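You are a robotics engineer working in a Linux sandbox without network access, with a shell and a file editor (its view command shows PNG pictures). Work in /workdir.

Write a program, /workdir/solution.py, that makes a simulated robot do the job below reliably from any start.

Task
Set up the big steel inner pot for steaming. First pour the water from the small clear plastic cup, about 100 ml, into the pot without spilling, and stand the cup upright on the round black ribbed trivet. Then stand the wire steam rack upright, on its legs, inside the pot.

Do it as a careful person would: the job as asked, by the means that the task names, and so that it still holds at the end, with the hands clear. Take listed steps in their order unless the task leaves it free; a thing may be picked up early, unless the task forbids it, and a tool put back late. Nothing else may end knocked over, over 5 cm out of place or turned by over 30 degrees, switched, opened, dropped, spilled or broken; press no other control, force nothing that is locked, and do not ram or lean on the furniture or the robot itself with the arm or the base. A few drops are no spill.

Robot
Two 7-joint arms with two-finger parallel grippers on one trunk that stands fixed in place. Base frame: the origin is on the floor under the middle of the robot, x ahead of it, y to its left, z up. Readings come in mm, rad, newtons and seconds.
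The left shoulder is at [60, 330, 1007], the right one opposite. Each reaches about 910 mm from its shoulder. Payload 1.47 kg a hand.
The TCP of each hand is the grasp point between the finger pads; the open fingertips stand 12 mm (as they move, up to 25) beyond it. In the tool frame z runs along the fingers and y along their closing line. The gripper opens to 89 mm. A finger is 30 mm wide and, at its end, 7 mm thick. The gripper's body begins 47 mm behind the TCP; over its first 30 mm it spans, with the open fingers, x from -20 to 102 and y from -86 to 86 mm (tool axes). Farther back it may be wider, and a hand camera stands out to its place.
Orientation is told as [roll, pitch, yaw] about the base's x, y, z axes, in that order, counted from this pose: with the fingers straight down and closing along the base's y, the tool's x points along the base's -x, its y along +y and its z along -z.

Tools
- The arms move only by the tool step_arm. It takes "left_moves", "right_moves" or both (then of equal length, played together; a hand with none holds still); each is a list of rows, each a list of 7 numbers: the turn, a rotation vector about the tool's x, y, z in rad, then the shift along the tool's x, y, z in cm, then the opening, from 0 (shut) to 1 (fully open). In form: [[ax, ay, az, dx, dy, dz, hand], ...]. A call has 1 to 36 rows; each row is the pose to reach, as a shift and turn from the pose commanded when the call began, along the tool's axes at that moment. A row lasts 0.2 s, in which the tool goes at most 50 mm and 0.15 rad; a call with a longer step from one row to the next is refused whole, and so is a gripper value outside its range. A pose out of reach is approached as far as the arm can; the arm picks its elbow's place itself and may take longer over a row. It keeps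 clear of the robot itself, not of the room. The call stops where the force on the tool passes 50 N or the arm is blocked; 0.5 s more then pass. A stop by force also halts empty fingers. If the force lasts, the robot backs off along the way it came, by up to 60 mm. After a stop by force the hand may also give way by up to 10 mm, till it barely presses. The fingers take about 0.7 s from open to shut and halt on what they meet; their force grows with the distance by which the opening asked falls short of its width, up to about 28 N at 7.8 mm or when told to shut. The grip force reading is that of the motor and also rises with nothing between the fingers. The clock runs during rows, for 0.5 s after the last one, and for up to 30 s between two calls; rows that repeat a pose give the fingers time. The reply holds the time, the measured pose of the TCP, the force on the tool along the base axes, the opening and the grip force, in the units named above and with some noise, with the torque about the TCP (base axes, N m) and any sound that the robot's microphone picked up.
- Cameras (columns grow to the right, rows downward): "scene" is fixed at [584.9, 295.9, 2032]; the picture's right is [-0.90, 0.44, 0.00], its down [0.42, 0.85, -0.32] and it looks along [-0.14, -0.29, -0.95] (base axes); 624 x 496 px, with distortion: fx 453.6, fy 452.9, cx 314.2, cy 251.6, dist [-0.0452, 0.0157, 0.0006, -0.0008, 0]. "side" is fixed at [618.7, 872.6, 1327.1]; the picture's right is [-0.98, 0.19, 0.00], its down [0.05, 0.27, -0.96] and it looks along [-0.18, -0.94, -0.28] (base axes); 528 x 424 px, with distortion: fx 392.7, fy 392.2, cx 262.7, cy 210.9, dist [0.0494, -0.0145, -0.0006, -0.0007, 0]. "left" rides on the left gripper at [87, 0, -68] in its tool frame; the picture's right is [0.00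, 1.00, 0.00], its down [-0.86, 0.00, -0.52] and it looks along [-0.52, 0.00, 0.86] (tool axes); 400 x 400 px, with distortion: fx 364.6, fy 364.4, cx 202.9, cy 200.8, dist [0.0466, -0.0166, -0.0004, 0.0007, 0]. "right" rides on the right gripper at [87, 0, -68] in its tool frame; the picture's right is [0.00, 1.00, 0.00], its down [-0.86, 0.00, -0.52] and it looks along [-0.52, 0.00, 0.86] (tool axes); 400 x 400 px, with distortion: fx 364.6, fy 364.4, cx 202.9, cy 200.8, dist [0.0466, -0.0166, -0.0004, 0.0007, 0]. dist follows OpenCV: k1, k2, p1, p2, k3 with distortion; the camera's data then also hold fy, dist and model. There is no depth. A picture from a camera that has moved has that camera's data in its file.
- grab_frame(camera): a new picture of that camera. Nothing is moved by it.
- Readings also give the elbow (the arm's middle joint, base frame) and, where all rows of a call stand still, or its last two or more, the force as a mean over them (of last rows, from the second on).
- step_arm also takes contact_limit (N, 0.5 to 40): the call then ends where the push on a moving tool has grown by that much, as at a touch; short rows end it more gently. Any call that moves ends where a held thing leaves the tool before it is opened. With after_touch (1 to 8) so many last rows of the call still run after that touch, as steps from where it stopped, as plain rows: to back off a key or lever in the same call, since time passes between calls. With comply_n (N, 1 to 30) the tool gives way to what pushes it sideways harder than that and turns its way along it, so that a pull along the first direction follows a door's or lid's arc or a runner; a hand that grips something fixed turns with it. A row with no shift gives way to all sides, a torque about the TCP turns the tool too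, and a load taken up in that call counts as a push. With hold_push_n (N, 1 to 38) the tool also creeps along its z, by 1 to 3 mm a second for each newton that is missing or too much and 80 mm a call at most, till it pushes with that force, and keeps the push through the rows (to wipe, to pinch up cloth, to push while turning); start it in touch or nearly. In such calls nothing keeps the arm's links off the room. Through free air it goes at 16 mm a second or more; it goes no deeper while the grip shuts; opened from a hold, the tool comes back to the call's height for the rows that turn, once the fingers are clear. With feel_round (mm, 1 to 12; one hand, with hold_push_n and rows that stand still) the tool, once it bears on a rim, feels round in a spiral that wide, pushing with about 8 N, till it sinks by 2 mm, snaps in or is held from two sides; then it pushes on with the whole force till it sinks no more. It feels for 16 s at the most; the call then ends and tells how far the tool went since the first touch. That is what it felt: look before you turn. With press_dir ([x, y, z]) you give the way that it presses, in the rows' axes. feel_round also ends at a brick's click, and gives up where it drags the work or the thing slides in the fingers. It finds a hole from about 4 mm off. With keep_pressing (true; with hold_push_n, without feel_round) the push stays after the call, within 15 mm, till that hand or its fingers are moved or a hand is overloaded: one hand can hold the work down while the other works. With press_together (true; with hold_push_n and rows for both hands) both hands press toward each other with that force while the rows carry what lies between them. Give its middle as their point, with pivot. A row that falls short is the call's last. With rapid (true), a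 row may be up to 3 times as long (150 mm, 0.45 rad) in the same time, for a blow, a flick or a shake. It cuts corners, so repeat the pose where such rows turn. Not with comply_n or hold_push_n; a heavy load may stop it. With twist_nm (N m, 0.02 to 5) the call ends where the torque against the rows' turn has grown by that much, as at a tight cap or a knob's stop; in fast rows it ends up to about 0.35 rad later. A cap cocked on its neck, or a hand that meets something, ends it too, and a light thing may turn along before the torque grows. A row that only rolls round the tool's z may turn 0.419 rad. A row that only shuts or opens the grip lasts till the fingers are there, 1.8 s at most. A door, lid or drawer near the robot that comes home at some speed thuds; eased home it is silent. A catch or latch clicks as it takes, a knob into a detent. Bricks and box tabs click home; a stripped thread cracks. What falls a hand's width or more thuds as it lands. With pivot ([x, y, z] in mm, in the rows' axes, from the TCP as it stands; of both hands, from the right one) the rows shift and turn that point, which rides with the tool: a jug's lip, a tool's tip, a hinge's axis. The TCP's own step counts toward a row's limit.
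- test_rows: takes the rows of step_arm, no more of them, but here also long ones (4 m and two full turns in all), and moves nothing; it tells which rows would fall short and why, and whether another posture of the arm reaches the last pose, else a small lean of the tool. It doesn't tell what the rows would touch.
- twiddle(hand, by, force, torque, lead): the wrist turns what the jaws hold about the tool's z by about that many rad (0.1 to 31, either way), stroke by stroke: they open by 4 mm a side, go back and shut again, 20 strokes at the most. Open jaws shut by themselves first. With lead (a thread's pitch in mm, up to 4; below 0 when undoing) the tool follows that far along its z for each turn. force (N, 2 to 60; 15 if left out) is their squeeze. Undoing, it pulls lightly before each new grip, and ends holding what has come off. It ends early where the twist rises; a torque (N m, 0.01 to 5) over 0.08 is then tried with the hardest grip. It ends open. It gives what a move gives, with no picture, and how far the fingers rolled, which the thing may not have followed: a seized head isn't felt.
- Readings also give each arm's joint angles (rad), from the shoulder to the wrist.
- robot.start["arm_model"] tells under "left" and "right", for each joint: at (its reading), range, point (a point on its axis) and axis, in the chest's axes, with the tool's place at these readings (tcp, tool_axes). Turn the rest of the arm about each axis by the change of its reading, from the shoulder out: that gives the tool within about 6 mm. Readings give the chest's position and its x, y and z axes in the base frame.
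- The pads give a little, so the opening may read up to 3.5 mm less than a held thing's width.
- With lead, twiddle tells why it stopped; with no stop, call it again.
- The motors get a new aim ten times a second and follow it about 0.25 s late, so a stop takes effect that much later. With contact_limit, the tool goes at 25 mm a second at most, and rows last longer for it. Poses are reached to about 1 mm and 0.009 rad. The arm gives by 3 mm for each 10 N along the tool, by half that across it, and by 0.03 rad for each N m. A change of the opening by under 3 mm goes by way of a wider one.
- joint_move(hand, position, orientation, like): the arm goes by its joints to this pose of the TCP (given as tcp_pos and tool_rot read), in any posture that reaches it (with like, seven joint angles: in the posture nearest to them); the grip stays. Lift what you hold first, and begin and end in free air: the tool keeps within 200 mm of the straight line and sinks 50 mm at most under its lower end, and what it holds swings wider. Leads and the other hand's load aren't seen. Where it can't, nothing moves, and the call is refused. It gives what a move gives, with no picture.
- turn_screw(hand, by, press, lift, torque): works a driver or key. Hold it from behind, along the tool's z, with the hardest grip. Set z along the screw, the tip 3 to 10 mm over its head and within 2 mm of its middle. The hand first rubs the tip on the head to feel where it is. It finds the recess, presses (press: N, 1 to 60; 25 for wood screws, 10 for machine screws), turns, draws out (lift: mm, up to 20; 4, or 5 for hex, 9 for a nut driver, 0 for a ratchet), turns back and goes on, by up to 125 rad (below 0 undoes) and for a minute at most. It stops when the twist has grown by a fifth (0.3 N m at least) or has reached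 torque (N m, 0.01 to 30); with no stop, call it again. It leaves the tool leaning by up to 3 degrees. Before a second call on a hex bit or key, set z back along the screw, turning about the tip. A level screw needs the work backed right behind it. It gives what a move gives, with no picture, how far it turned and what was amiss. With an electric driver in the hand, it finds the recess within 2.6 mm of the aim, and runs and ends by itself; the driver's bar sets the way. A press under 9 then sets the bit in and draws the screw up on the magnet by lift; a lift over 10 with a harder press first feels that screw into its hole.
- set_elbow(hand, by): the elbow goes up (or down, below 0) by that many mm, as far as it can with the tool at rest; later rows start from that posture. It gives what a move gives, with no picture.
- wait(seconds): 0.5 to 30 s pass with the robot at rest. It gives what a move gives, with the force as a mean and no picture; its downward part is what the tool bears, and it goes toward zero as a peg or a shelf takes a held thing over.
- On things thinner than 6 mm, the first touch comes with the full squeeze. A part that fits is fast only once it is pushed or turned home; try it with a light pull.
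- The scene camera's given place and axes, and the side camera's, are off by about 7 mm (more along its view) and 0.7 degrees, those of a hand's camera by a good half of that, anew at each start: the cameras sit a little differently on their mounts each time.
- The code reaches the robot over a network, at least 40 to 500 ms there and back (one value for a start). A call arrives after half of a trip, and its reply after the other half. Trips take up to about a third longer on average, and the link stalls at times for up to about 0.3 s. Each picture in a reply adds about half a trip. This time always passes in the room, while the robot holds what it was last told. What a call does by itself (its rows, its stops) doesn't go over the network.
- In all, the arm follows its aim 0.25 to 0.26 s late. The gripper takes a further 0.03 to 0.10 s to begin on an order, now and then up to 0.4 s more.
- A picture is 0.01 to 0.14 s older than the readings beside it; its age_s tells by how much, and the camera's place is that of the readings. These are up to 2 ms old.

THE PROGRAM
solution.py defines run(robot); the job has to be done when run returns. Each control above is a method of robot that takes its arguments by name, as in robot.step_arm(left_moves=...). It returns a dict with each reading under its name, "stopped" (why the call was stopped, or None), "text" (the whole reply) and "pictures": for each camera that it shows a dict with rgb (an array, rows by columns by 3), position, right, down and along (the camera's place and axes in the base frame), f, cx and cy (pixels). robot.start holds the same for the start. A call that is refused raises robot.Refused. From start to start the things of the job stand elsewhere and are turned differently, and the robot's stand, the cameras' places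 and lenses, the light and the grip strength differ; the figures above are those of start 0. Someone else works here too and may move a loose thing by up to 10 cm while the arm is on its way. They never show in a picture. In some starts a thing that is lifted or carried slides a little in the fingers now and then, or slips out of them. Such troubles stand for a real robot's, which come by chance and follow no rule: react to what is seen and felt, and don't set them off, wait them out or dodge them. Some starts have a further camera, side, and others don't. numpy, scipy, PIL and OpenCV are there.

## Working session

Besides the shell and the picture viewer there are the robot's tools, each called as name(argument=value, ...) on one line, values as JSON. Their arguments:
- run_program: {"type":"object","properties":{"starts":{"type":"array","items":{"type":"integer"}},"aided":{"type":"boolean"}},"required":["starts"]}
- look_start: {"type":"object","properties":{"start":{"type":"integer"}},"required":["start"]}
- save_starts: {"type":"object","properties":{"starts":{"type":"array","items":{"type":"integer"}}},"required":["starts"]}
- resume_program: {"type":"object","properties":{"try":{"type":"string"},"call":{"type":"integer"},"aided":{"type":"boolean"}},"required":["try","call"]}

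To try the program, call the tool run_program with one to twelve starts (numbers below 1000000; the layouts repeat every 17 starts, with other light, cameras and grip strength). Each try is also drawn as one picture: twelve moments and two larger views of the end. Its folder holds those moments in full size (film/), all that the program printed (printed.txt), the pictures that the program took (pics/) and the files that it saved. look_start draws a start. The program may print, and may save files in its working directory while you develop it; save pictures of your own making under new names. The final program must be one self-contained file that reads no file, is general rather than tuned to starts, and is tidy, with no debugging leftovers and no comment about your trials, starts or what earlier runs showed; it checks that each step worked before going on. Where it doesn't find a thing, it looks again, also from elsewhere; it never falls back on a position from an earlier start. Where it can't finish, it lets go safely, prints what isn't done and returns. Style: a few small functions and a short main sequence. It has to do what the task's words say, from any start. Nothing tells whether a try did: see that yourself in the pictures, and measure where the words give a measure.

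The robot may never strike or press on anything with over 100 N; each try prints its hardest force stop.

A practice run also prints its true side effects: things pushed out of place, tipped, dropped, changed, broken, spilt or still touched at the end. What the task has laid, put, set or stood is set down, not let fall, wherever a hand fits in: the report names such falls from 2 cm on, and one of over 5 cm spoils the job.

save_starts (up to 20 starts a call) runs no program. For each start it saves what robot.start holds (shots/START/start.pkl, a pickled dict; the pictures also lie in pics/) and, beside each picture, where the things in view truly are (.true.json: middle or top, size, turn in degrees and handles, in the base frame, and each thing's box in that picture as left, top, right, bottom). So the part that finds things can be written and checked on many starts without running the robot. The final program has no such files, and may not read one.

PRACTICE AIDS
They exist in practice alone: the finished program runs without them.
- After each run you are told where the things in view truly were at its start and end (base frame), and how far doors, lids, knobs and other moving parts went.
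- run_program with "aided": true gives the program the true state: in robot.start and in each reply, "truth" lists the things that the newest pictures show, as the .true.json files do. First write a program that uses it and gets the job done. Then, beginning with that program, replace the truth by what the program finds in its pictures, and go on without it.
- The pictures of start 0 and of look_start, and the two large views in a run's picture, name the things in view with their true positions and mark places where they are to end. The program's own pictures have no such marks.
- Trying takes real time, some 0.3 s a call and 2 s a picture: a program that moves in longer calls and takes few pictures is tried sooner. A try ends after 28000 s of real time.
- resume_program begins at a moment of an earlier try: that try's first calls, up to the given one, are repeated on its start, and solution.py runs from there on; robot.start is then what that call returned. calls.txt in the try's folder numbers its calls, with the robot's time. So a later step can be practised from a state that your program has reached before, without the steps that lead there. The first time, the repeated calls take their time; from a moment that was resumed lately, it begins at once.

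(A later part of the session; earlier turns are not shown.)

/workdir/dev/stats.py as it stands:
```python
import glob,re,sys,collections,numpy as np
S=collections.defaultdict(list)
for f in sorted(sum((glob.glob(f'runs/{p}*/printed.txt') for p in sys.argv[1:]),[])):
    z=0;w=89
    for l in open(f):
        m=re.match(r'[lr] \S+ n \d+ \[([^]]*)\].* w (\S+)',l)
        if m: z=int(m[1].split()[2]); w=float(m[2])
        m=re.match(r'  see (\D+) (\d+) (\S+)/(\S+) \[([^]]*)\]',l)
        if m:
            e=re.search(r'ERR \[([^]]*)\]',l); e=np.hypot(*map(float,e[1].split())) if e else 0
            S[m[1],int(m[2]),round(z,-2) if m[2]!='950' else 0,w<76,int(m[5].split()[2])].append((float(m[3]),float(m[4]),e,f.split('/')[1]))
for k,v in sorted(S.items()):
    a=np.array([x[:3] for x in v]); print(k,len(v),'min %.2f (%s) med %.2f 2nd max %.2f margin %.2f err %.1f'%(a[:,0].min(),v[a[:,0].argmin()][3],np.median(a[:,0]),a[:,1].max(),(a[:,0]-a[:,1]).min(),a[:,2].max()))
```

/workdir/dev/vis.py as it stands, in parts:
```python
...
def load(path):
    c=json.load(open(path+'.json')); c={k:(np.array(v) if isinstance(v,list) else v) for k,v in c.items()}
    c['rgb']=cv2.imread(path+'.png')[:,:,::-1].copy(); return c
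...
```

```bash
cd /workdir; cmp dev/main.py solution.py && echo same; grep "see " runs/022_start17010/printed.txt | cut -c1-75 | awk '{$1="";print}' | tr '\n' ';' | sed 's/  */ /g'; echo; python3 dev/stats.py 016 017 022 | grep -v ' 950' | cut -c1-120
```

```text
same
 inner pot 950 0.56/0.06 [ 580 20 1075 0] ERR [-19.9 -0.2]; inner pot 950 0.56/0.06 [ 580 20 1075 0] ERR [-19.9 -0.1]; trivet 950 0.32/0.13 [628 264 928 0] ERR [-22.4 2.8]; trivet 950 0.32/0.23 [628 263 928 0] ERR [-22.2 2.4]; cup 950 0.42/0.41 [943 619 970 0] ERR [546.7 437.1]; cup 950 0.44/0.43 [943 619 970 0] ERR [546.9 437.2]; steam rack 950 0.26/0.13 [ 425 -350 958 25] ERR [-15.8 -0.1]; steam rack 950 0.26/0.13 [ 424 -350 958 26] ERR [-16.6 -0.5]; inner pot 200 0.72/0.14 [ 598 22 1075 0] moved 17 ERR [-2.2 1.7; trivet 200 0.97/0.07 [647 262 928 0] moved 19 ERR [-2.7 1. ] odd 0; cup 200 0.79/0.37 [392 184 970 0] moved 16 ERR [-3.8 1.5] odd 0.00; cup 130 0.80/0.38 [396 185 970 0] moved 3 ERR [-0.5 2.8]; cup 130 0.82/0.53 [396 184 970 0] moved 1 ERR [0.1 1.6]; inner pot 130 0.73/0.27 [ 598 22 1075 0] moved 0 ERR [-1.7 1.5]; trivet 130 0.89/0.30 [649 262 928 0] moved 1 ERR [-1.1 0.7]; inner pot 200 0.70/0.12 [ 597 22 1075 0] moved 1 ERR [-2.9 2.2]; trivet 200 0.97/0.06 [647 261 928 0] moved 1 ERR [-2.5 0.5] odd 0.; cup 200 0.86/0.26 [660 291 988 0] moved 31 ERR [-3.5 1.9] odd 0.62; cup 130 0.89/0.45 [662 291 988 0] moved 2 ERR [-1.4 2.2]; cup 130 0.83/0.28 [663 291 988 0] moved 1 ERR [0.4 2. ]; trivet 130 0.87/0.32 [649 262 928 0] moved 1 ERR [-1.2 1.1]; cup 200 0.84/0.05 [646 263 988 0] moved 3 ERR [-3.1 1.5] odd 0.33; trivet 200 0.96/0.10 [648 262 928 0] moved 1 ERR [-2.3 0.7] odd 0.; inner pot 200 0.71/0.14 [ 597 22 1075 0] moved 0 ERR [-2.7 2.2]; steam rack 200 0.45/0.03 [ 441 -347 958 23] moved 17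 ERR [0.4 3.3]; steam rack 130 0.60/0.27 [ 439 -348 958 24] moved 2 ERR [-1.8 2.2; steam rack 130 0.60/0.19 [ 441 -350 958 25] moved 2 ERR [0.5 0.3]; inner pot 130 0.60/0.34 [ 599 23 1075 0] moved 1 ERR [-1. 2.7]; steam rack 200 0.53/0.49 [596 23 962 34] moved 2 ERR [-2.7 -0.2] od;
('cup', 130, 1000, False, 970) 9 min 0.76 (022_start17005) med 0.81 2nd max 0.53 margin 0.29 err 1.6
('cup', 130, 1000, False, 988) 3 min 0.83 (022_start17010) med 0.84 2nd max 0.38 margin 0.46 err 2.0
('cup', 130, 1200, False, 970) 9 min 0.80 (022_start17010) med 0.84 2nd max 0.55 margin 0.26 err 2.9
('cup', 130, 1200, False, 988) 3 min 0.87 (022_start17008) med 0.89 2nd max 0.49 margin 0.38 err 2.6
('cup', 200, 1300, False, 970) 109 min 0.03 (022_start17008) med 0.22 2nd max 0.37 margin 0.00 err 1344.9
('cup', 200, 1300, False, 974) 4 min 0.15 (022_start17005) med 0.15 2nd max 0.14 margin 0.01 err 41.1
('cup', 200, 1300, False, 988) 15 min 0.06 (022_start17005) med 0.81 2nd max 0.26 margin 0.00 err 184.2
('inner pot', 130, 1200, True, 1075) 20 min 0.58 (022_start17003) med 0.64 2nd max 0.51 margin 0.20 err 3.5
('inner pot', 200, 1300, False, 1075) 32 min 0.55 (016_start107) med 0.61 2nd max 0.37 margin 0.24 err 5.9
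('steam rack', 130, 1000, False, 958) 16 min 0.51 (016_start103) med 0.61 2nd max 0.41 margin 0.22 err 3.0
('steam rack', 130, 1200, False, 958) 16 min 0.52 (016_start6180) med 0.56 2nd max 0.30 margin 0.27 err 4.3
('steam rack', 200, 1300, False, 958) 16 min 0.35 (017_start6180) med 0.46 2nd max 0.28 margin 0.21 err 5.9
('steam rack', 200, 1300, False, 962) 10 min 0.49 (016_start103) med 0.66 2nd max 0.49 margin 0.04 err 7.9
('trivet', 130, 1200, True, 928) 12 min 0.80 (022_start17005) med 0.84 2nd max 0.34 margin 0.47 err 3.5
('trivet', 200, 1300, False, 928) 24 min 0.67 (022_start17005) med 0.93 2nd max 0.27 margin 0.40 err 4.9
```

run_program(starts=[34007,34008,34009,34010,34011,34012,34013,34014,34015,34016,51002,51008])

```text
start 34007: the program ran to its end; ended at 220 s after 65 calls; force stops 0; side effects: none; picture: runs/024_start34007/film.png
truly, at the start (base frame, mm): rice cup middle [237.0, 198.0, 940.0], turned -7.0 degrees; inner pot middle [450.0, -130.0, 992.0], turned -90.0 degrees; trivet middle [461.0, 125.0, 919.0], turned 92.0 degrees; steam rack middle [294.0, -452.0, 935.0], turned 176.0 degrees; inner pot top [450.0, -130.0, 914.0], turned -90.0 degrees; minus key middle [691.0, -34.0, 1068.0], slid to -0.0 (shut 0.0, open 2.0)
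truly, at the end (base frame, mm): rice cup middle [463.0, 127.0, 958.0], turned 2.0 degrees; inner pot middle [450.0, -130.0, 992.0], turned -90.0 degrees; trivet middle [461.0, 125.0, 919.0], turned 92.0 degrees; steam rack middle [452.0, -129.0, 939.0], turned -153.0 degrees; inner pot top [450.0, -130.0, 914.0], turned -90.0 degrees; glass lid middle [310.0, 500.0, 935.0], turned -90.0 degrees
truly, parts that move: minus key slides from 0 (shut) to 2 (open) mm: -0 at the start, -0 to -0 on the way, -0 at the end; plus key slides from 0 (shut) to 2 (open) mm: -0 at the start, -0 to -0 on the way, -0 at the end; steam key slides from 0 (shut) to 2 (open) mm: -0 at the start, -0 to -0 on the way, -0 at the end; meat key slides from 0 (shut) to 2 (open) mm: -0 at the start, -0 to -0 on the way, -0 at the end; rice key slides from 0 (shut) to 2 (open) mm: -0 at the start, -0 to -0 on the way, -0 at the end; warm key slides from 0 (shut) to 2 (open) mm: -0 at the start, -0 to -0 on the way, -0 at the end; slow key slides from 0 (shut) to 2 (open) mm: -0 at the start, -0 to -0 on the way, -0 at the end; sear key slides from 0 (shut) to 2 (open) mm: -0 at the start, -0 to -0 on the way, -0 at the end

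start 34008: the program ran to its end; ended at 196 s after 63 calls; force stops 0; side effects: none; picture: runs/024_start34008/film.png
truly, at the start (base frame, mm): rice cup middle [56.0, 665.0, 940.0], turned -19.0 degrees; inner pot middle [481.0, 509.0, 992.0], turned -45.0 degrees; trivet middle [354.0, 726.0, 919.0], turned -134.0 degrees; steam rack middle [590.0, 167.0, 935.0], turned 57.0 degrees; inner pot top [481.0, 509.0, 914.0], turned -45.0 degrees; glass lid middle [-64.0, 856.0, 935.0], turned -45.0 degrees
truly, at the end (base frame, mm): rice cup middle [354.0, 727.0, 958.0], turned -51.0 degrees; inner pot middle [481.0, 509.0, 992.0], turned -45.0 degrees; trivet middle [354.0, 726.0, 919.0], turned -134.0 degrees; steam rack middle [484.0, 510.0, 939.0], turned 23.0 degrees; inner pot top [481.0, 509.0, 914.0], turned -45.0 degrees
truly, parts that move: plus key slides from 0 (shut) to 2 (open) mm: -0 at the start, -0 to -0 on the way, -0 at the end; minus key slides from 0 (shut) to 2 (open) mm: -0 at the start, -0 to -0 on the way, -0 at the end; steam key slides from 0 (shut) to 2 (open) mm: -0 at the start, -0 to -0 on the way, -0 at the end; meat key slides from 0 (shut) to 2 (open) mm: -0 at the start, -0 to -0 on the way, -0 at the end; rice key slides from 0 (shut) to 2 (open) mm: -0 at the start, -0 to -0 on the way, -0 at the end; warm key slides from 0 (shut) to 2 (open) mm: -0 at the start, -0 to -0 on the way, -0 at the end; slow key slides from 0 (shut) to 2 (open) mm: -0 at the start, -0 to -0 on the way, -0 at the end; sear key slides from 0 (shut) to 2 (open) mm: -0 at the start, -0 to -0 on the way, -0 at the end

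start 34009: the program ran to its end; ended at 264 s after 80 calls; force stops 0; side effects: none; picture: runs/024_start34009/film.png
truly, at the start (base frame, mm): rice cup middle [425.0, 307.0, 940.0], turned 75.0 degrees; inner pot middle [600.0, -80.0, 992.0], turned -90.0 degrees; trivet middle [618.0, 162.0, 919.0], turned -77.0 degrees; steam rack middle [413.0, -440.0, 935.0], turned -160.0 degrees; inner pot top [600.0, -80.0, 914.0], turned -90.0 degrees
truly, at the end (base frame, mm): rice cup middle [618.0, 163.0, 958.0], turned 61.0 degrees; inner pot middle [600.0, -80.0, 992.0], turned -90.0 degrees; trivet middle [618.0, 162.0, 919.0], turned -77.0 degrees; steam rack middle [600.0, -82.0, 939.0], turned -155.0 degrees; inner pot top [600.0, -80.0, 914.0], turned -90.0 degrees
truly, parts that move: plus key slides from 0 (shut) to 2 (open) mm: -0 at the start, -0 to -0 on the way, -0 at the end; minus key slides from 0 (shut) to 2 (open) mm: -0 at the start, -0 to -0 on the way, -0 at the end; steam key slides from 0 (shut) to 2 (open) mm: -0 at the start, -0 to -0 on the way, -0 at the end; meat key slides from 0 (shut) to 2 (open) mm: -0 at the start, -0 to -0 on the way, -0 at the end; box near outer flap turns from 0 (shut) to 150 (open) degrees: 6.4 at the start, 6.4 to 6.4 on the way, 6.4 at the end; top drawer unit drawer slides from 0 (shut) to 475 (open) mm: 0 at the start, 0 to 0 on the way, 0 at the end; rice key slides from 0 (shut) to 2 (open) mm: -0 at the start, -0 to -0 on the way, -0 at the end; warm key slides from 0 (shut) to 2 (open) mm: -0 at the start, -0 to -0 on the way, -0 at the end
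Trouble: the steam rack was moved, or something is in the way

start 34010: the program ran to its end; ended at 227 s after 65 calls; force stops 0; side effects: none; picture: runs/024_start34010/film.png
truly, at the start (base frame, mm): rice cup middle [396.0, 182.0, 940.0], turned -159.0 degrees; inner pot middle [600.0, 20.0, 992.0], turned -90.0 degrees; trivet middle [650.0, 261.0, 919.0], turned 80.0 degrees; steam rack middle [441.0, -350.0, 935.0], turned -155.0 degrees; inner pot top [600.0, 20.0, 914.0], turned -90.0 degrees
truly, at the end (base frame, mm): rice cup middle [652.0, 262.0, 958.0], turned -142.0 degrees; inner pot middle [600.0, 20.0, 992.0], turned -90.0 degrees; trivet middle [650.0, 261.0, 919.0], turned 80.0 degrees; steam rack middle [600.0, 21.0, 939.0], turned -147.0 degrees; inner pot top [600.0, 20.0, 914.0], turned -90.0 degrees
truly, parts that move: plus key slides from 0 (shut) to 2 (open) mm: -0 at the start, -0 to -0 on the way, -0 at the end; minus key slides from 0 (shut) to 2 (open) mm: -0 at the start, -0 to -0 on the way, -0 at the end; meat key slides from 0 (shut) to 2 (open) mm: -0 at the start, -0 to -0 on the way, -0 at the end; steam key slides from 0 (shut) to 2 (open) mm: -0 at the start, -0 to -0 on the way, -0 at the end; rice key slides from 0 (shut) to 2 (open) mm: -0 at the start, -0 to -0 on the way, -0 at the end; box near outer flap turns from 0 (shut) to 150 (open) degrees: 6.4 at the start, 6.4 to 6.4 on the way, 6.4 at the end; top drawer unit drawer slides from 0 (shut) to 475 (open) mm: 0 at the start, 0 to 0 on the way, 0 at the end; second drawer unit drawer slides from 0 (shut) to 475 (open) mm: 0 at the start, 0 to 0 on the way, 0 at the end

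start 34011: the program ran to its end; ended at 230 s after 65 calls; force stops 0; side effects: none; picture: runs/024_start34011/film.png
truly, at the start (base frame, mm): rice cup middle [456.0, 337.0, 940.0], turned -118.0 degrees; inner pot middle [650.0, -30.0, 992.0], turned -90.0 degrees; trivet middle [715.0, 237.0, 919.0], turned -1.0 degrees; steam rack middle [472.0, -382.0, 935.0], turned 38.0 degrees; inner pot top [650.0, -30.0, 914.0], turned -90.0 degrees
truly, at the end (base frame, mm): rice cup middle [715.0, 237.0, 958.0], turned -136.0 degrees; inner pot middle [650.0, -30.0, 992.0], turned -90.0 degrees; trivet middle [715.0, 237.0, 919.0], turned -1.0 degrees; steam rack middle [651.0, -30.0, 939.0], turned 28.0 degrees; inner pot top [650.0, -30.0, 914.0], turned -90.0 degrees
truly, parts that move: plus key slides from 0 (shut) to 2 (open) mm: -0 at the start, -0 to -0 on the way, -0 at the end; box near outer flap turns from 0 (shut) to 150 (open) degrees: 6.4 at the start, 6.4 to 6.4 on the way, 6.4 at the end; minus key slides from 0 (shut) to 2 (open) mm: -0 at the start, -0 to -0 on the way, -0 at the end; top drawer unit drawer slides from 0 (shut) to 475 (open) mm: 0 at the start, 0 to 0 on the way, 0 at the end; second drawer unit drawer slides from 0 (shut) to 475 (open) mm: 0 at the start, 0 to 0 on the way, 0 at the end; steam key slides from 0 (shut) to 2 (open) mm: -0 at the start, -0 to -0 on the way, -0 at the end; meat key slides from 0 (shut) to 2 (open) mm: -0 at the start, -0 to -0 on the way, -0 at the end; rice key slides from 0 (shut) to 2 (open) mm: -0 at the start, -0 to -0 on the way, -0 at the end

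start 34012: the program ran to its end; ended at 316 s after 100 calls; force stops 0; side effects: none; picture: runs/024_start34012/film.png
truly, at the start (base frame, mm): rice cup middle [400.0, 35.0, 940.0], turned -44.0 degrees; inner pot middle [600.0, -80.0, 992.0], turned -90.0 degrees; trivet middle [666.0, 160.0, 919.0], turned 178.0 degrees; steam rack middle [453.0, -488.0, 935.0], turned 98.0 degrees; inner pot top [600.0, -80.0, 914.0], turned -90.0 degrees
truly, at the end (base frame, mm): rice cup middle [663.0, 161.0, 958.0], turned 10.0 degrees; inner pot middle [600.0, -80.0, 992.0], turned -90.0 degrees; trivet middle [666.0, 160.0, 919.0], turned 178.0 degrees; steam rack middle [601.0, -78.0, 939.0], turned -155.0 degrees; inner pot top [600.0, -80.0, 914.0], turned -90.0 degrees
truly, parts that move: plus key slides from 0 (shut) to 2 (open) mm: -0 at the start, -0 to -0 on the way, -0 at the end; minus key slides from 0 (shut) to 2 (open) mm: -0 at the start, -0 to -0 on the way, -0 at the end; steam key slides from 0 (shut) to 2 (open) mm: -0 at the start, -0 to -0 on the way, -0 at the end; meat key slides from 0 (shut) to 2 (open) mm: -0 at the start, -0 to -0 on the way, -0 at the end; rice key slides from 0 (shut) to 2 (open) mm: -0 at the start, -0 to -0 on the way, -0 at the end; top drawer unit drawer slides from 0 (shut) to 475 (open) mm: 0 at the start, 0 to 0 on the way, 0 at the end; sear key slides from 0 (shut) to 2 (open) mm: -0 at the start, -0 to -0 on the way, -0 at the end; slow key slides from 0 (shut) to 2 (open) mm: -0 at the start, -0 to -0 on the way, -0 at the end
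Trouble: the steam rack slipped out of the fingers
Trouble: the steam rack was moved, or something is in the way

start 34013: the program ran to its end; ended at 229 s after 65 calls; force stops 0; side effects: none; picture: runs/024_start34013/film.png
truly, at the start (base frame, mm): rice cup middle [484.0, 323.0, 940.0], turned 137.0 degrees; inner pot middle [650.0, -30.0, 992.0], turned -90.0 degrees; trivet middle [670.0, 240.0, 919.0], turned -90.0 degrees; steam rack middle [501.0, -386.0, 935.0], turned -163.0 degrees; inner pot top [650.0, -30.0, 914.0], turned -90.0 degrees
truly, at the end (base frame, mm): rice cup middle [668.0, 240.0, 958.0], turned 120.0 degrees; inner pot middle [650.0, -30.0, 992.0], turned -90.0 degrees; trivet middle [670.0, 240.0, 919.0], turned -90.0 degrees; steam rack middle [649.0, -31.0, 939.0], turned -153.0 degrees; inner pot top [650.0, -30.0, 914.0], turned -90.0 degrees
truly, parts that move: plus key slides from 0 (shut) to 2 (open) mm: -0 at the start, -0 to -0 on the way, -0 at the end; minus key slides from 0 (shut) to 2 (open) mm: -0 at the start, -0 to -0 on the way, -0 at the end; top drawer unit drawer slides from 0 (shut) to 475 (open) mm: 0 at the start, 0 to 0 on the way, 0 at the end; second drawer unit drawer slides from 0 (shut) to 475 (open) mm: 0 at the start, 0 to 0 on the way, 0 at the end; steam key slides from 0 (shut) to 2 (open) mm: -0 at the start, -0 to -0 on the way, -0 at the end; meat key slides from 0 (shut) to 2 (open) mm: -0 at the start, -0 to -0 on the way, -0 at the end; rice key slides from 0 (shut) to 2 (open) mm: -0 at the start, -0 to -0 on the way, -0 at the end; warm key slides from 0 (shut) to 2 (open) mm: -0 at the start, -0 to -0 on the way, -0 at the end

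start 34014: the program ran to its end; ended at 226 s after 66 calls; force stops 0; side effects: none; picture: runs/024_start34014/film.png
truly, at the start (base frame, mm): rice cup middle [443.0, 59.0, 940.0], turned -138.0 degrees; inner pot middle [650.0, -30.0, 992.0], turned -90.0 degrees; trivet middle [670.0, 218.0, 919.0], turned -90.0 degrees; steam rack middle [504.0, -374.0, 935.0], turned -80.0 degrees; inner pot top [650.0, -30.0, 914.0], turned -90.0 degrees
truly, at the end (base frame, mm): rice cup middle [671.0, 220.0, 958.0], turned -91.0 degrees; inner pot middle [650.0, -30.0, 992.0], turned -90.0 degrees; trivet middle [670.0, 218.0, 919.0], turned -90.0 degrees; steam rack middle [651.0, -32.0, 939.0], turned 27.0 degrees; inner pot top [650.0, -30.0, 914.0], turned -90.0 degrees
truly, parts that move: plus key slides from 0 (shut) to 2 (open) mm: -0 at the start, -0 to -0 on the way, -0 at the end; minus key slides from 0 (shut) to 2 (open) mm: -0 at the start, -0 to -0 on the way, -0 at the end; top drawer unit drawer slides from 0 (shut) to 475 (open) mm: 0 at the start, 0 to 0 on the way, 0 at the end; second drawer unit drawer slides from 0 (shut) to 475 (open) mm: 0 at the start, 0 to 0 on the way, 0 at the end; rice key slides from 0 (shut) to 2 (open) mm: -0 at the start, -0 to -0 on the way, -0 at the end; meat key slides from 0 (shut) to 2 (open) mm: -0 at the start, -0 to -0 on the way, -0 at the end; sear key slides from 0 (shut) to 2 (open) mm: -0 at the start, -0 to -0 on the way, -0 at the end; slow key slides from 0 (shut) to 2 (open) mm: -0 at the start, -0 to -0 on the way, -0 at the end

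start 34015: the program ran to its end; ended at 277 s after 80 calls; force stops 0; side effects: none; picture: runs/024_start34015/film.png
truly, at the start (base frame, mm): rice cup middle [418.0, 424.0, 940.0], turned 173.0 degrees; inner pot middle [658.0, -29.0, 992.0], turned -178.0 degrees; trivet middle [648.0, 227.0, 919.0], turned 2.0 degrees; steam rack middle [454.0, -313.0, 935.0], turned -179.0 degrees; inner pot top [658.0, -29.0, 914.0], turned -178.0 degrees
truly, at the end (base frame, mm): rice cup middle [650.0, 227.0, 958.0], turned 148.0 degrees; inner pot middle [658.0, -29.0, 992.0], turned -178.0 degrees; trivet middle [648.0, 227.0, 919.0], turned 2.0 degrees; steam rack middle [657.0, -29.0, 939.0], turned -153.0 degrees; inner pot top [658.0, -29.0, 914.0], turned -178.0 degrees
truly, parts that move: plus key slides from 0 (shut) to 2 (open) mm: -0 at the start, -0 to -0 on the way, -0 at the end; minus key slides from 0 (shut) to 2 (open) mm: -0 at the start, -0 to -0 on the way, -0 at the end; box near outer flap turns from 0 (shut) to 150 (open) degrees: 6.4 at the start, 6.4 to 6.4 on the way, 6.4 at the end; top drawer unit drawer slides from 0 (shut) to 475 (open) mm: 0 at the start, 0 to 0 on the way, 0 at the end; second drawer unit drawer slides from 0 (shut) to 475 (open) mm: 0 at the start, 0 to 0 on the way, 0 at the end; steam key slides from 0 (shut) to 2 (open) mm: -0 at the start, -0 to -0 on the way, -0 at the end; meat key slides from 0 (shut) to 2 (open) mm: -0 at the start, -0 to -0 on the way, -0 at the end; rice key slides from 0 (shut) to 2 (open) mm: -0 at the start, -0 to -0 on the way, -0 at the end
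Trouble: the steam rack was moved, or something is in the way

start 34016: the program ran to its end; ended at 226 s after 65 calls; force stops 0; side effects: none; picture: runs/024_start34016/film.png
truly, at the start (base frame, mm): rice cup middle [413.0, 269.0, 940.0], turned 143.0 degrees; inner pot middle [650.0, -30.0, 992.0], turned -90.0 degrees; trivet middle [740.0, 226.0, 919.0], turned 8.0 degrees; steam rack middle [509.0, -333.0, 935.0], turned -173.0 degrees; inner pot top [650.0, -30.0, 914.0], turned -90.0 degrees
truly, at the end (base frame, mm): rice cup middle [740.0, 224.0, 958.0], turned 145.0 degrees; inner pot middle [650.0, -30.0, 992.0], turned -90.0 degrees; trivet middle [740.0, 226.0, 919.0], turned 8.0 degrees; steam rack middle [650.0, -28.0, 939.0], turned -153.0 degrees; inner pot top [650.0, -30.0, 914.0], turned -90.0 degrees
truly, parts that move: plus key slides from 0 (shut) to 2 (open) mm: -0 at the start, -0 to -0 on the way, -0 at the end; minus key slides from 0 (shut) to 2 (open) mm: -0 at the start, -0 to -0 on the way, -0 at the end; box near outer flap turns from 0 (shut) to 150 (open) degrees: 6.4 at the start, 6.4 to 6.4 on the way, 6.4 at the end; rice key slides from 0 (shut) to 2 (open) mm: -0 at the start, -0 to -0 on the way, -0 at the end; top drawer unit drawer slides from 0 (shut) to 475 (open) mm: 0 at the start, 0 to 0 on the way, 0 at the end; steam key slides from 0 (shut) to 2 (open) mm: -0 at the start, -0 to -0 on the way, -0 at the end; meat key slides from 0 (shut) to 2 (open) mm: -0 at the start, -0 to -0 on the way, -0 at the end; warm key slides from 0 (shut) to 2 (open) mm: -0 at the start, -0 to -0 on the way, -0 at the end

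start 51002: the program ran to its end; ended at 225 s after 64 calls; force stops 0; side effects: none; picture: runs/024_start51002/film.png
truly, at the start (base frame, mm): rice cup middle [367.0, 370.0, 940.0], turned 26.0 degrees; inner pot middle [481.0, 509.0, 992.0], turned -45.0 degrees; trivet middle [304.0, 714.0, 919.0], turned -45.0 degrees; steam rack middle [593.0, 169.0, 935.0], turned -100.0 degrees; inner pot top [481.0, 509.0, 914.0], turned -45.0 degrees
truly, at the end (base frame, mm): rice cup middle [303.0, 715.0, 958.0], turned 177.0 degrees; inner pot middle [481.0, 509.0, 992.0], turned -45.0 degrees; trivet middle [304.0, 714.0, 919.0], turned -45.0 degrees; steam rack middle [481.0, 512.0, 939.0], turned 23.0 degrees; inner pot top [481.0, 509.0, 914.0], turned -45.0 degrees
truly, parts that move: plus key slides from 0 (shut) to 2 (open) mm: -0 at the start, -0 to -0 on the way, -0 at the end; minus key slides from 0 (shut) to 2 (open) mm: -0 at the start, -0 to -0 on the way, -0 at the end; steam key slides from 0 (shut) to 2 (open) mm: -0 at the start, -0 to -0 on the way, -0 at the end; meat key slides from 0 (shut) to 2 (open) mm: -0 at the start, -0 to -0 on the way, -0 at the end; rice key slides from 0 (shut) to 2 (open) mm: -0 at the start, -0 to -0 on the way, -0 at the end; warm key slides from 0 (shut) to 2 (open) mm: -0 at the start, -0 to -0 on the way, -0 at the end; slow key slides from 0 (shut) to 2 (open) mm: -0 at the start, -0 to -0 on the way, -0 at the end; sear key slides from 0 (shut) to 2 (open) mm: -0 at the start, -0 to -0 on the way, -0 at the end

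start 51008: the program ran to its end; ended at 203 s after 63 calls; force stops 0; side effects: none; picture: runs/024_start51008/film.png
truly, at the start (base frame, mm): rice cup middle [56.0, 665.0, 940.0], turned -19.0 degrees; inner pot middle [481.0, 509.0, 992.0], turned -45.0 degrees; trivet middle [354.0, 726.0, 919.0], turned -134.0 degrees; steam rack middle [590.0, 167.0, 935.0], turned 57.0 degrees; inner pot top [481.0, 509.0, 914.0], turned -45.0 degrees
truly, at the end (base frame, mm): rice cup middle [355.0, 726.0, 958.0], turned -51.0 degrees; inner pot middle [481.0, 509.0, 992.0], turned -45.0 degrees; trivet middle [354.0, 726.0, 919.0], turned -134.0 degrees; steam rack middle [482.0, 508.0, 939.0], turned 23.0 degrees; inner pot top [481.0, 509.0, 914.0], turned -45.0 degrees
truly, parts that move: plus key slides from 0 (shut) to 2 (open) mm: -0 at the start, -0 to -0 on the way, -0 at the end; minus key slides from 0 (shut) to 2 (open) mm: -0 at the start, -0 to -0 on the way, -0 at the end; steam key slides from 0 (shut) to 2 (open) mm: -0 at the start, -0 to -0 on the way, -0 at the end; meat key slides from 0 (shut) to 2 (open) mm: -0 at the start, -0 to -0 on the way, -0 at the end; rice key slides from 0 (shut) to 2 (open) mm: -0 at the start, -0 to -0 on the way, -0 at the end; warm key slides from 0 (shut) to 2 (open) mm: -0 at the start, -0 to -0 on the way, -0 at the end; slow key slides from 0 (shut) to 2 (open) mm: -0 at the start, -0 to -0 on the way, -0 at the end; sear key slides from 0 (shut) to 2 (open) mm: -0 at the start, -0 to -0 on the way, -0 at the end
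```

```bash
cd /workdir; cmp dev/main.py solution.py && cmp solution.py runs/024_start51008/solution.py && echo "final file = the one tried"; python3 - <<'E'
import cv2,glob,json,numpy as np
cols=[]
for d in sorted(glob.glob('runs/02[34]_start*')):
    f=sorted(glob.glob(d+'/pics/*_left.png')+glob.glob(d+'/pics/*_right.png'))
    z=[json.load(open(x[:-3]+'json'))['position'][2] for x in f]
    first=next(i for i in range(2,len(f)) if z[i]<1120)
    i=first+1
    while z[i+1]<1290: i+=1
    ims=[cv2.resize(cv2.imread(x),(160,160),interpolation=cv2.INTER_AREA) for x in (f[i],f[i+1],f[-1])]
    cv2.putText(ims[0],d.split('start')[1],(3,14),0,.5,(0,0,255),1)
    cols.append(np.vstack(ims))
cv2.imwrite('/tmp/a.png',np.vstack([np.hstack(cols[:12]),np.hstack(cols[12:])]))
E
cat runs/02[34]_start*/printed.txt | sort | uniq -c; grep -n -i -E "debug|trial|todo|open\(|truth|pickle" solution.py
```

```text
final file = the one tried
      1 Trouble: the steam rack has slid to the fingertips
      2 Trouble: the steam rack slipped out of the fingers
      6 Trouble: the steam rack was moved, or something is in the way
```

View /tmp/a.png

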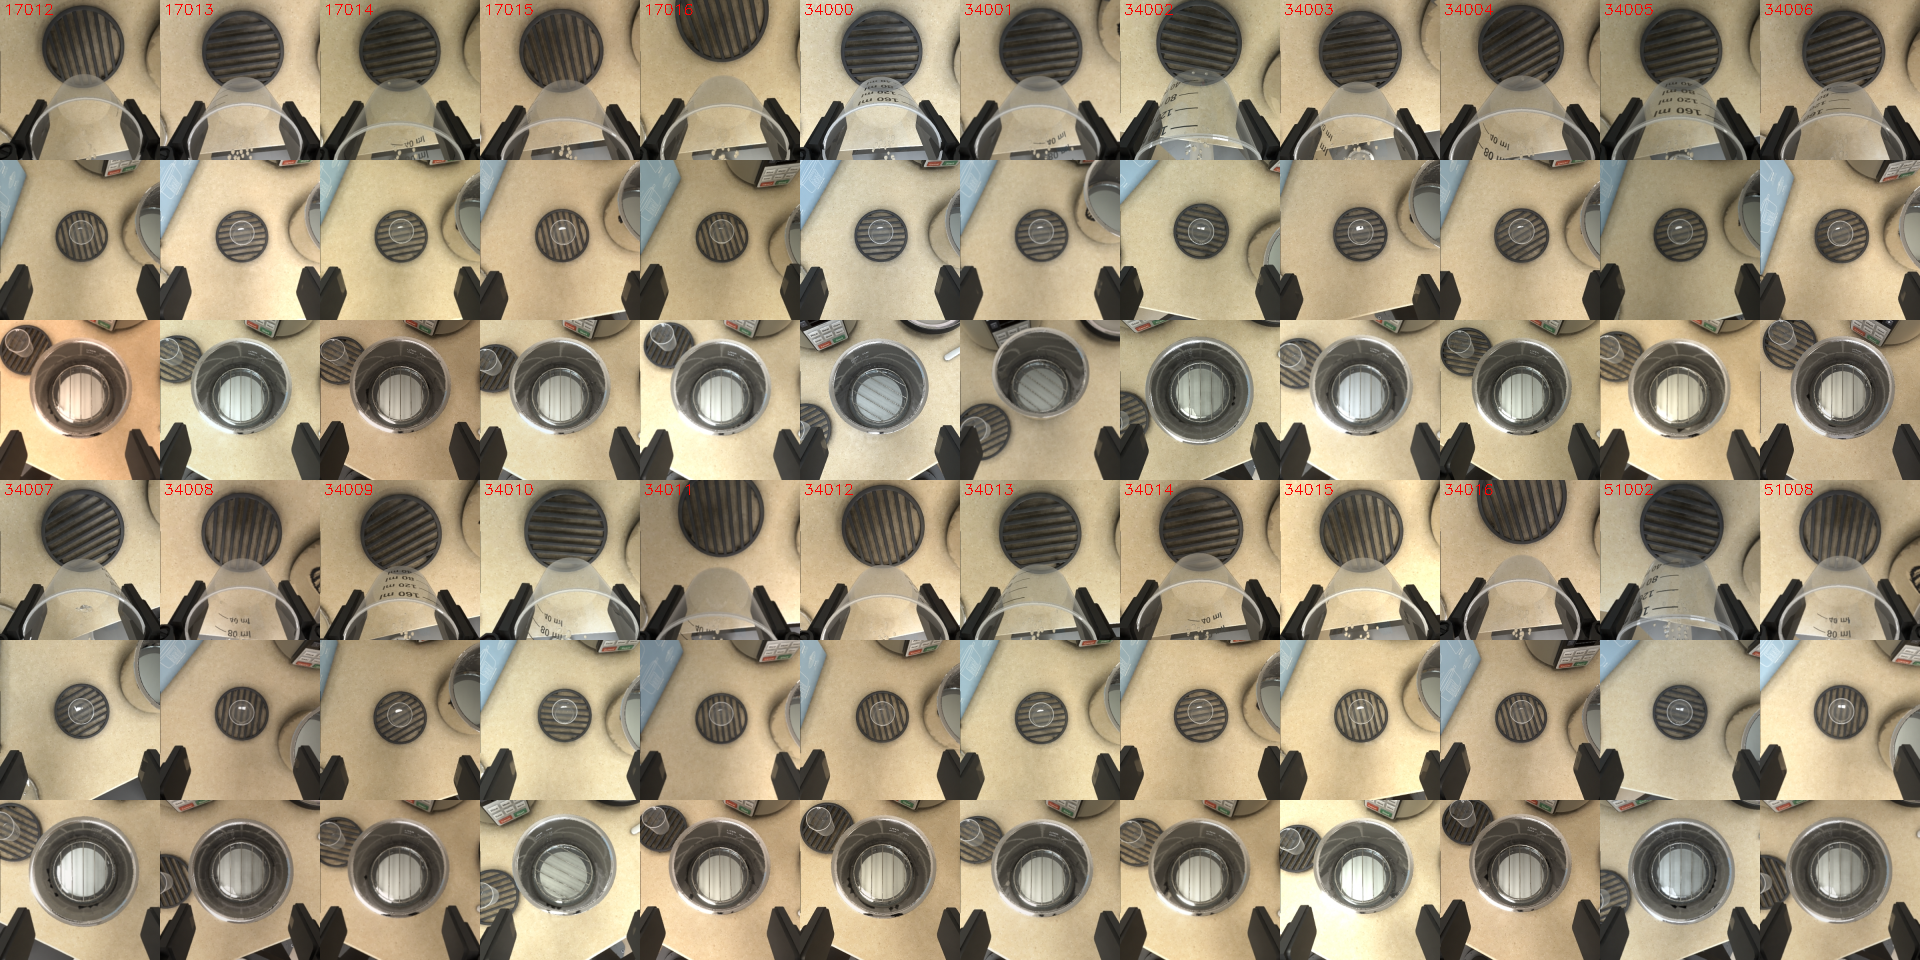

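```bash
cd /workdir && cmp solution.py dev/main.py && echo identical && python3 -c "import ast;ast.parse(open('solution.py').read());print('parses')" && wc -l solution.py && grep -nE "truth|open\(|pickle|imwrite|\.save\(|np\.load" solution.py; ls -l solution.py
```

```text
identical
parses
591 solution.py
-rw-r--r-- 1 agent agent 27907 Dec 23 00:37 solution.py
```

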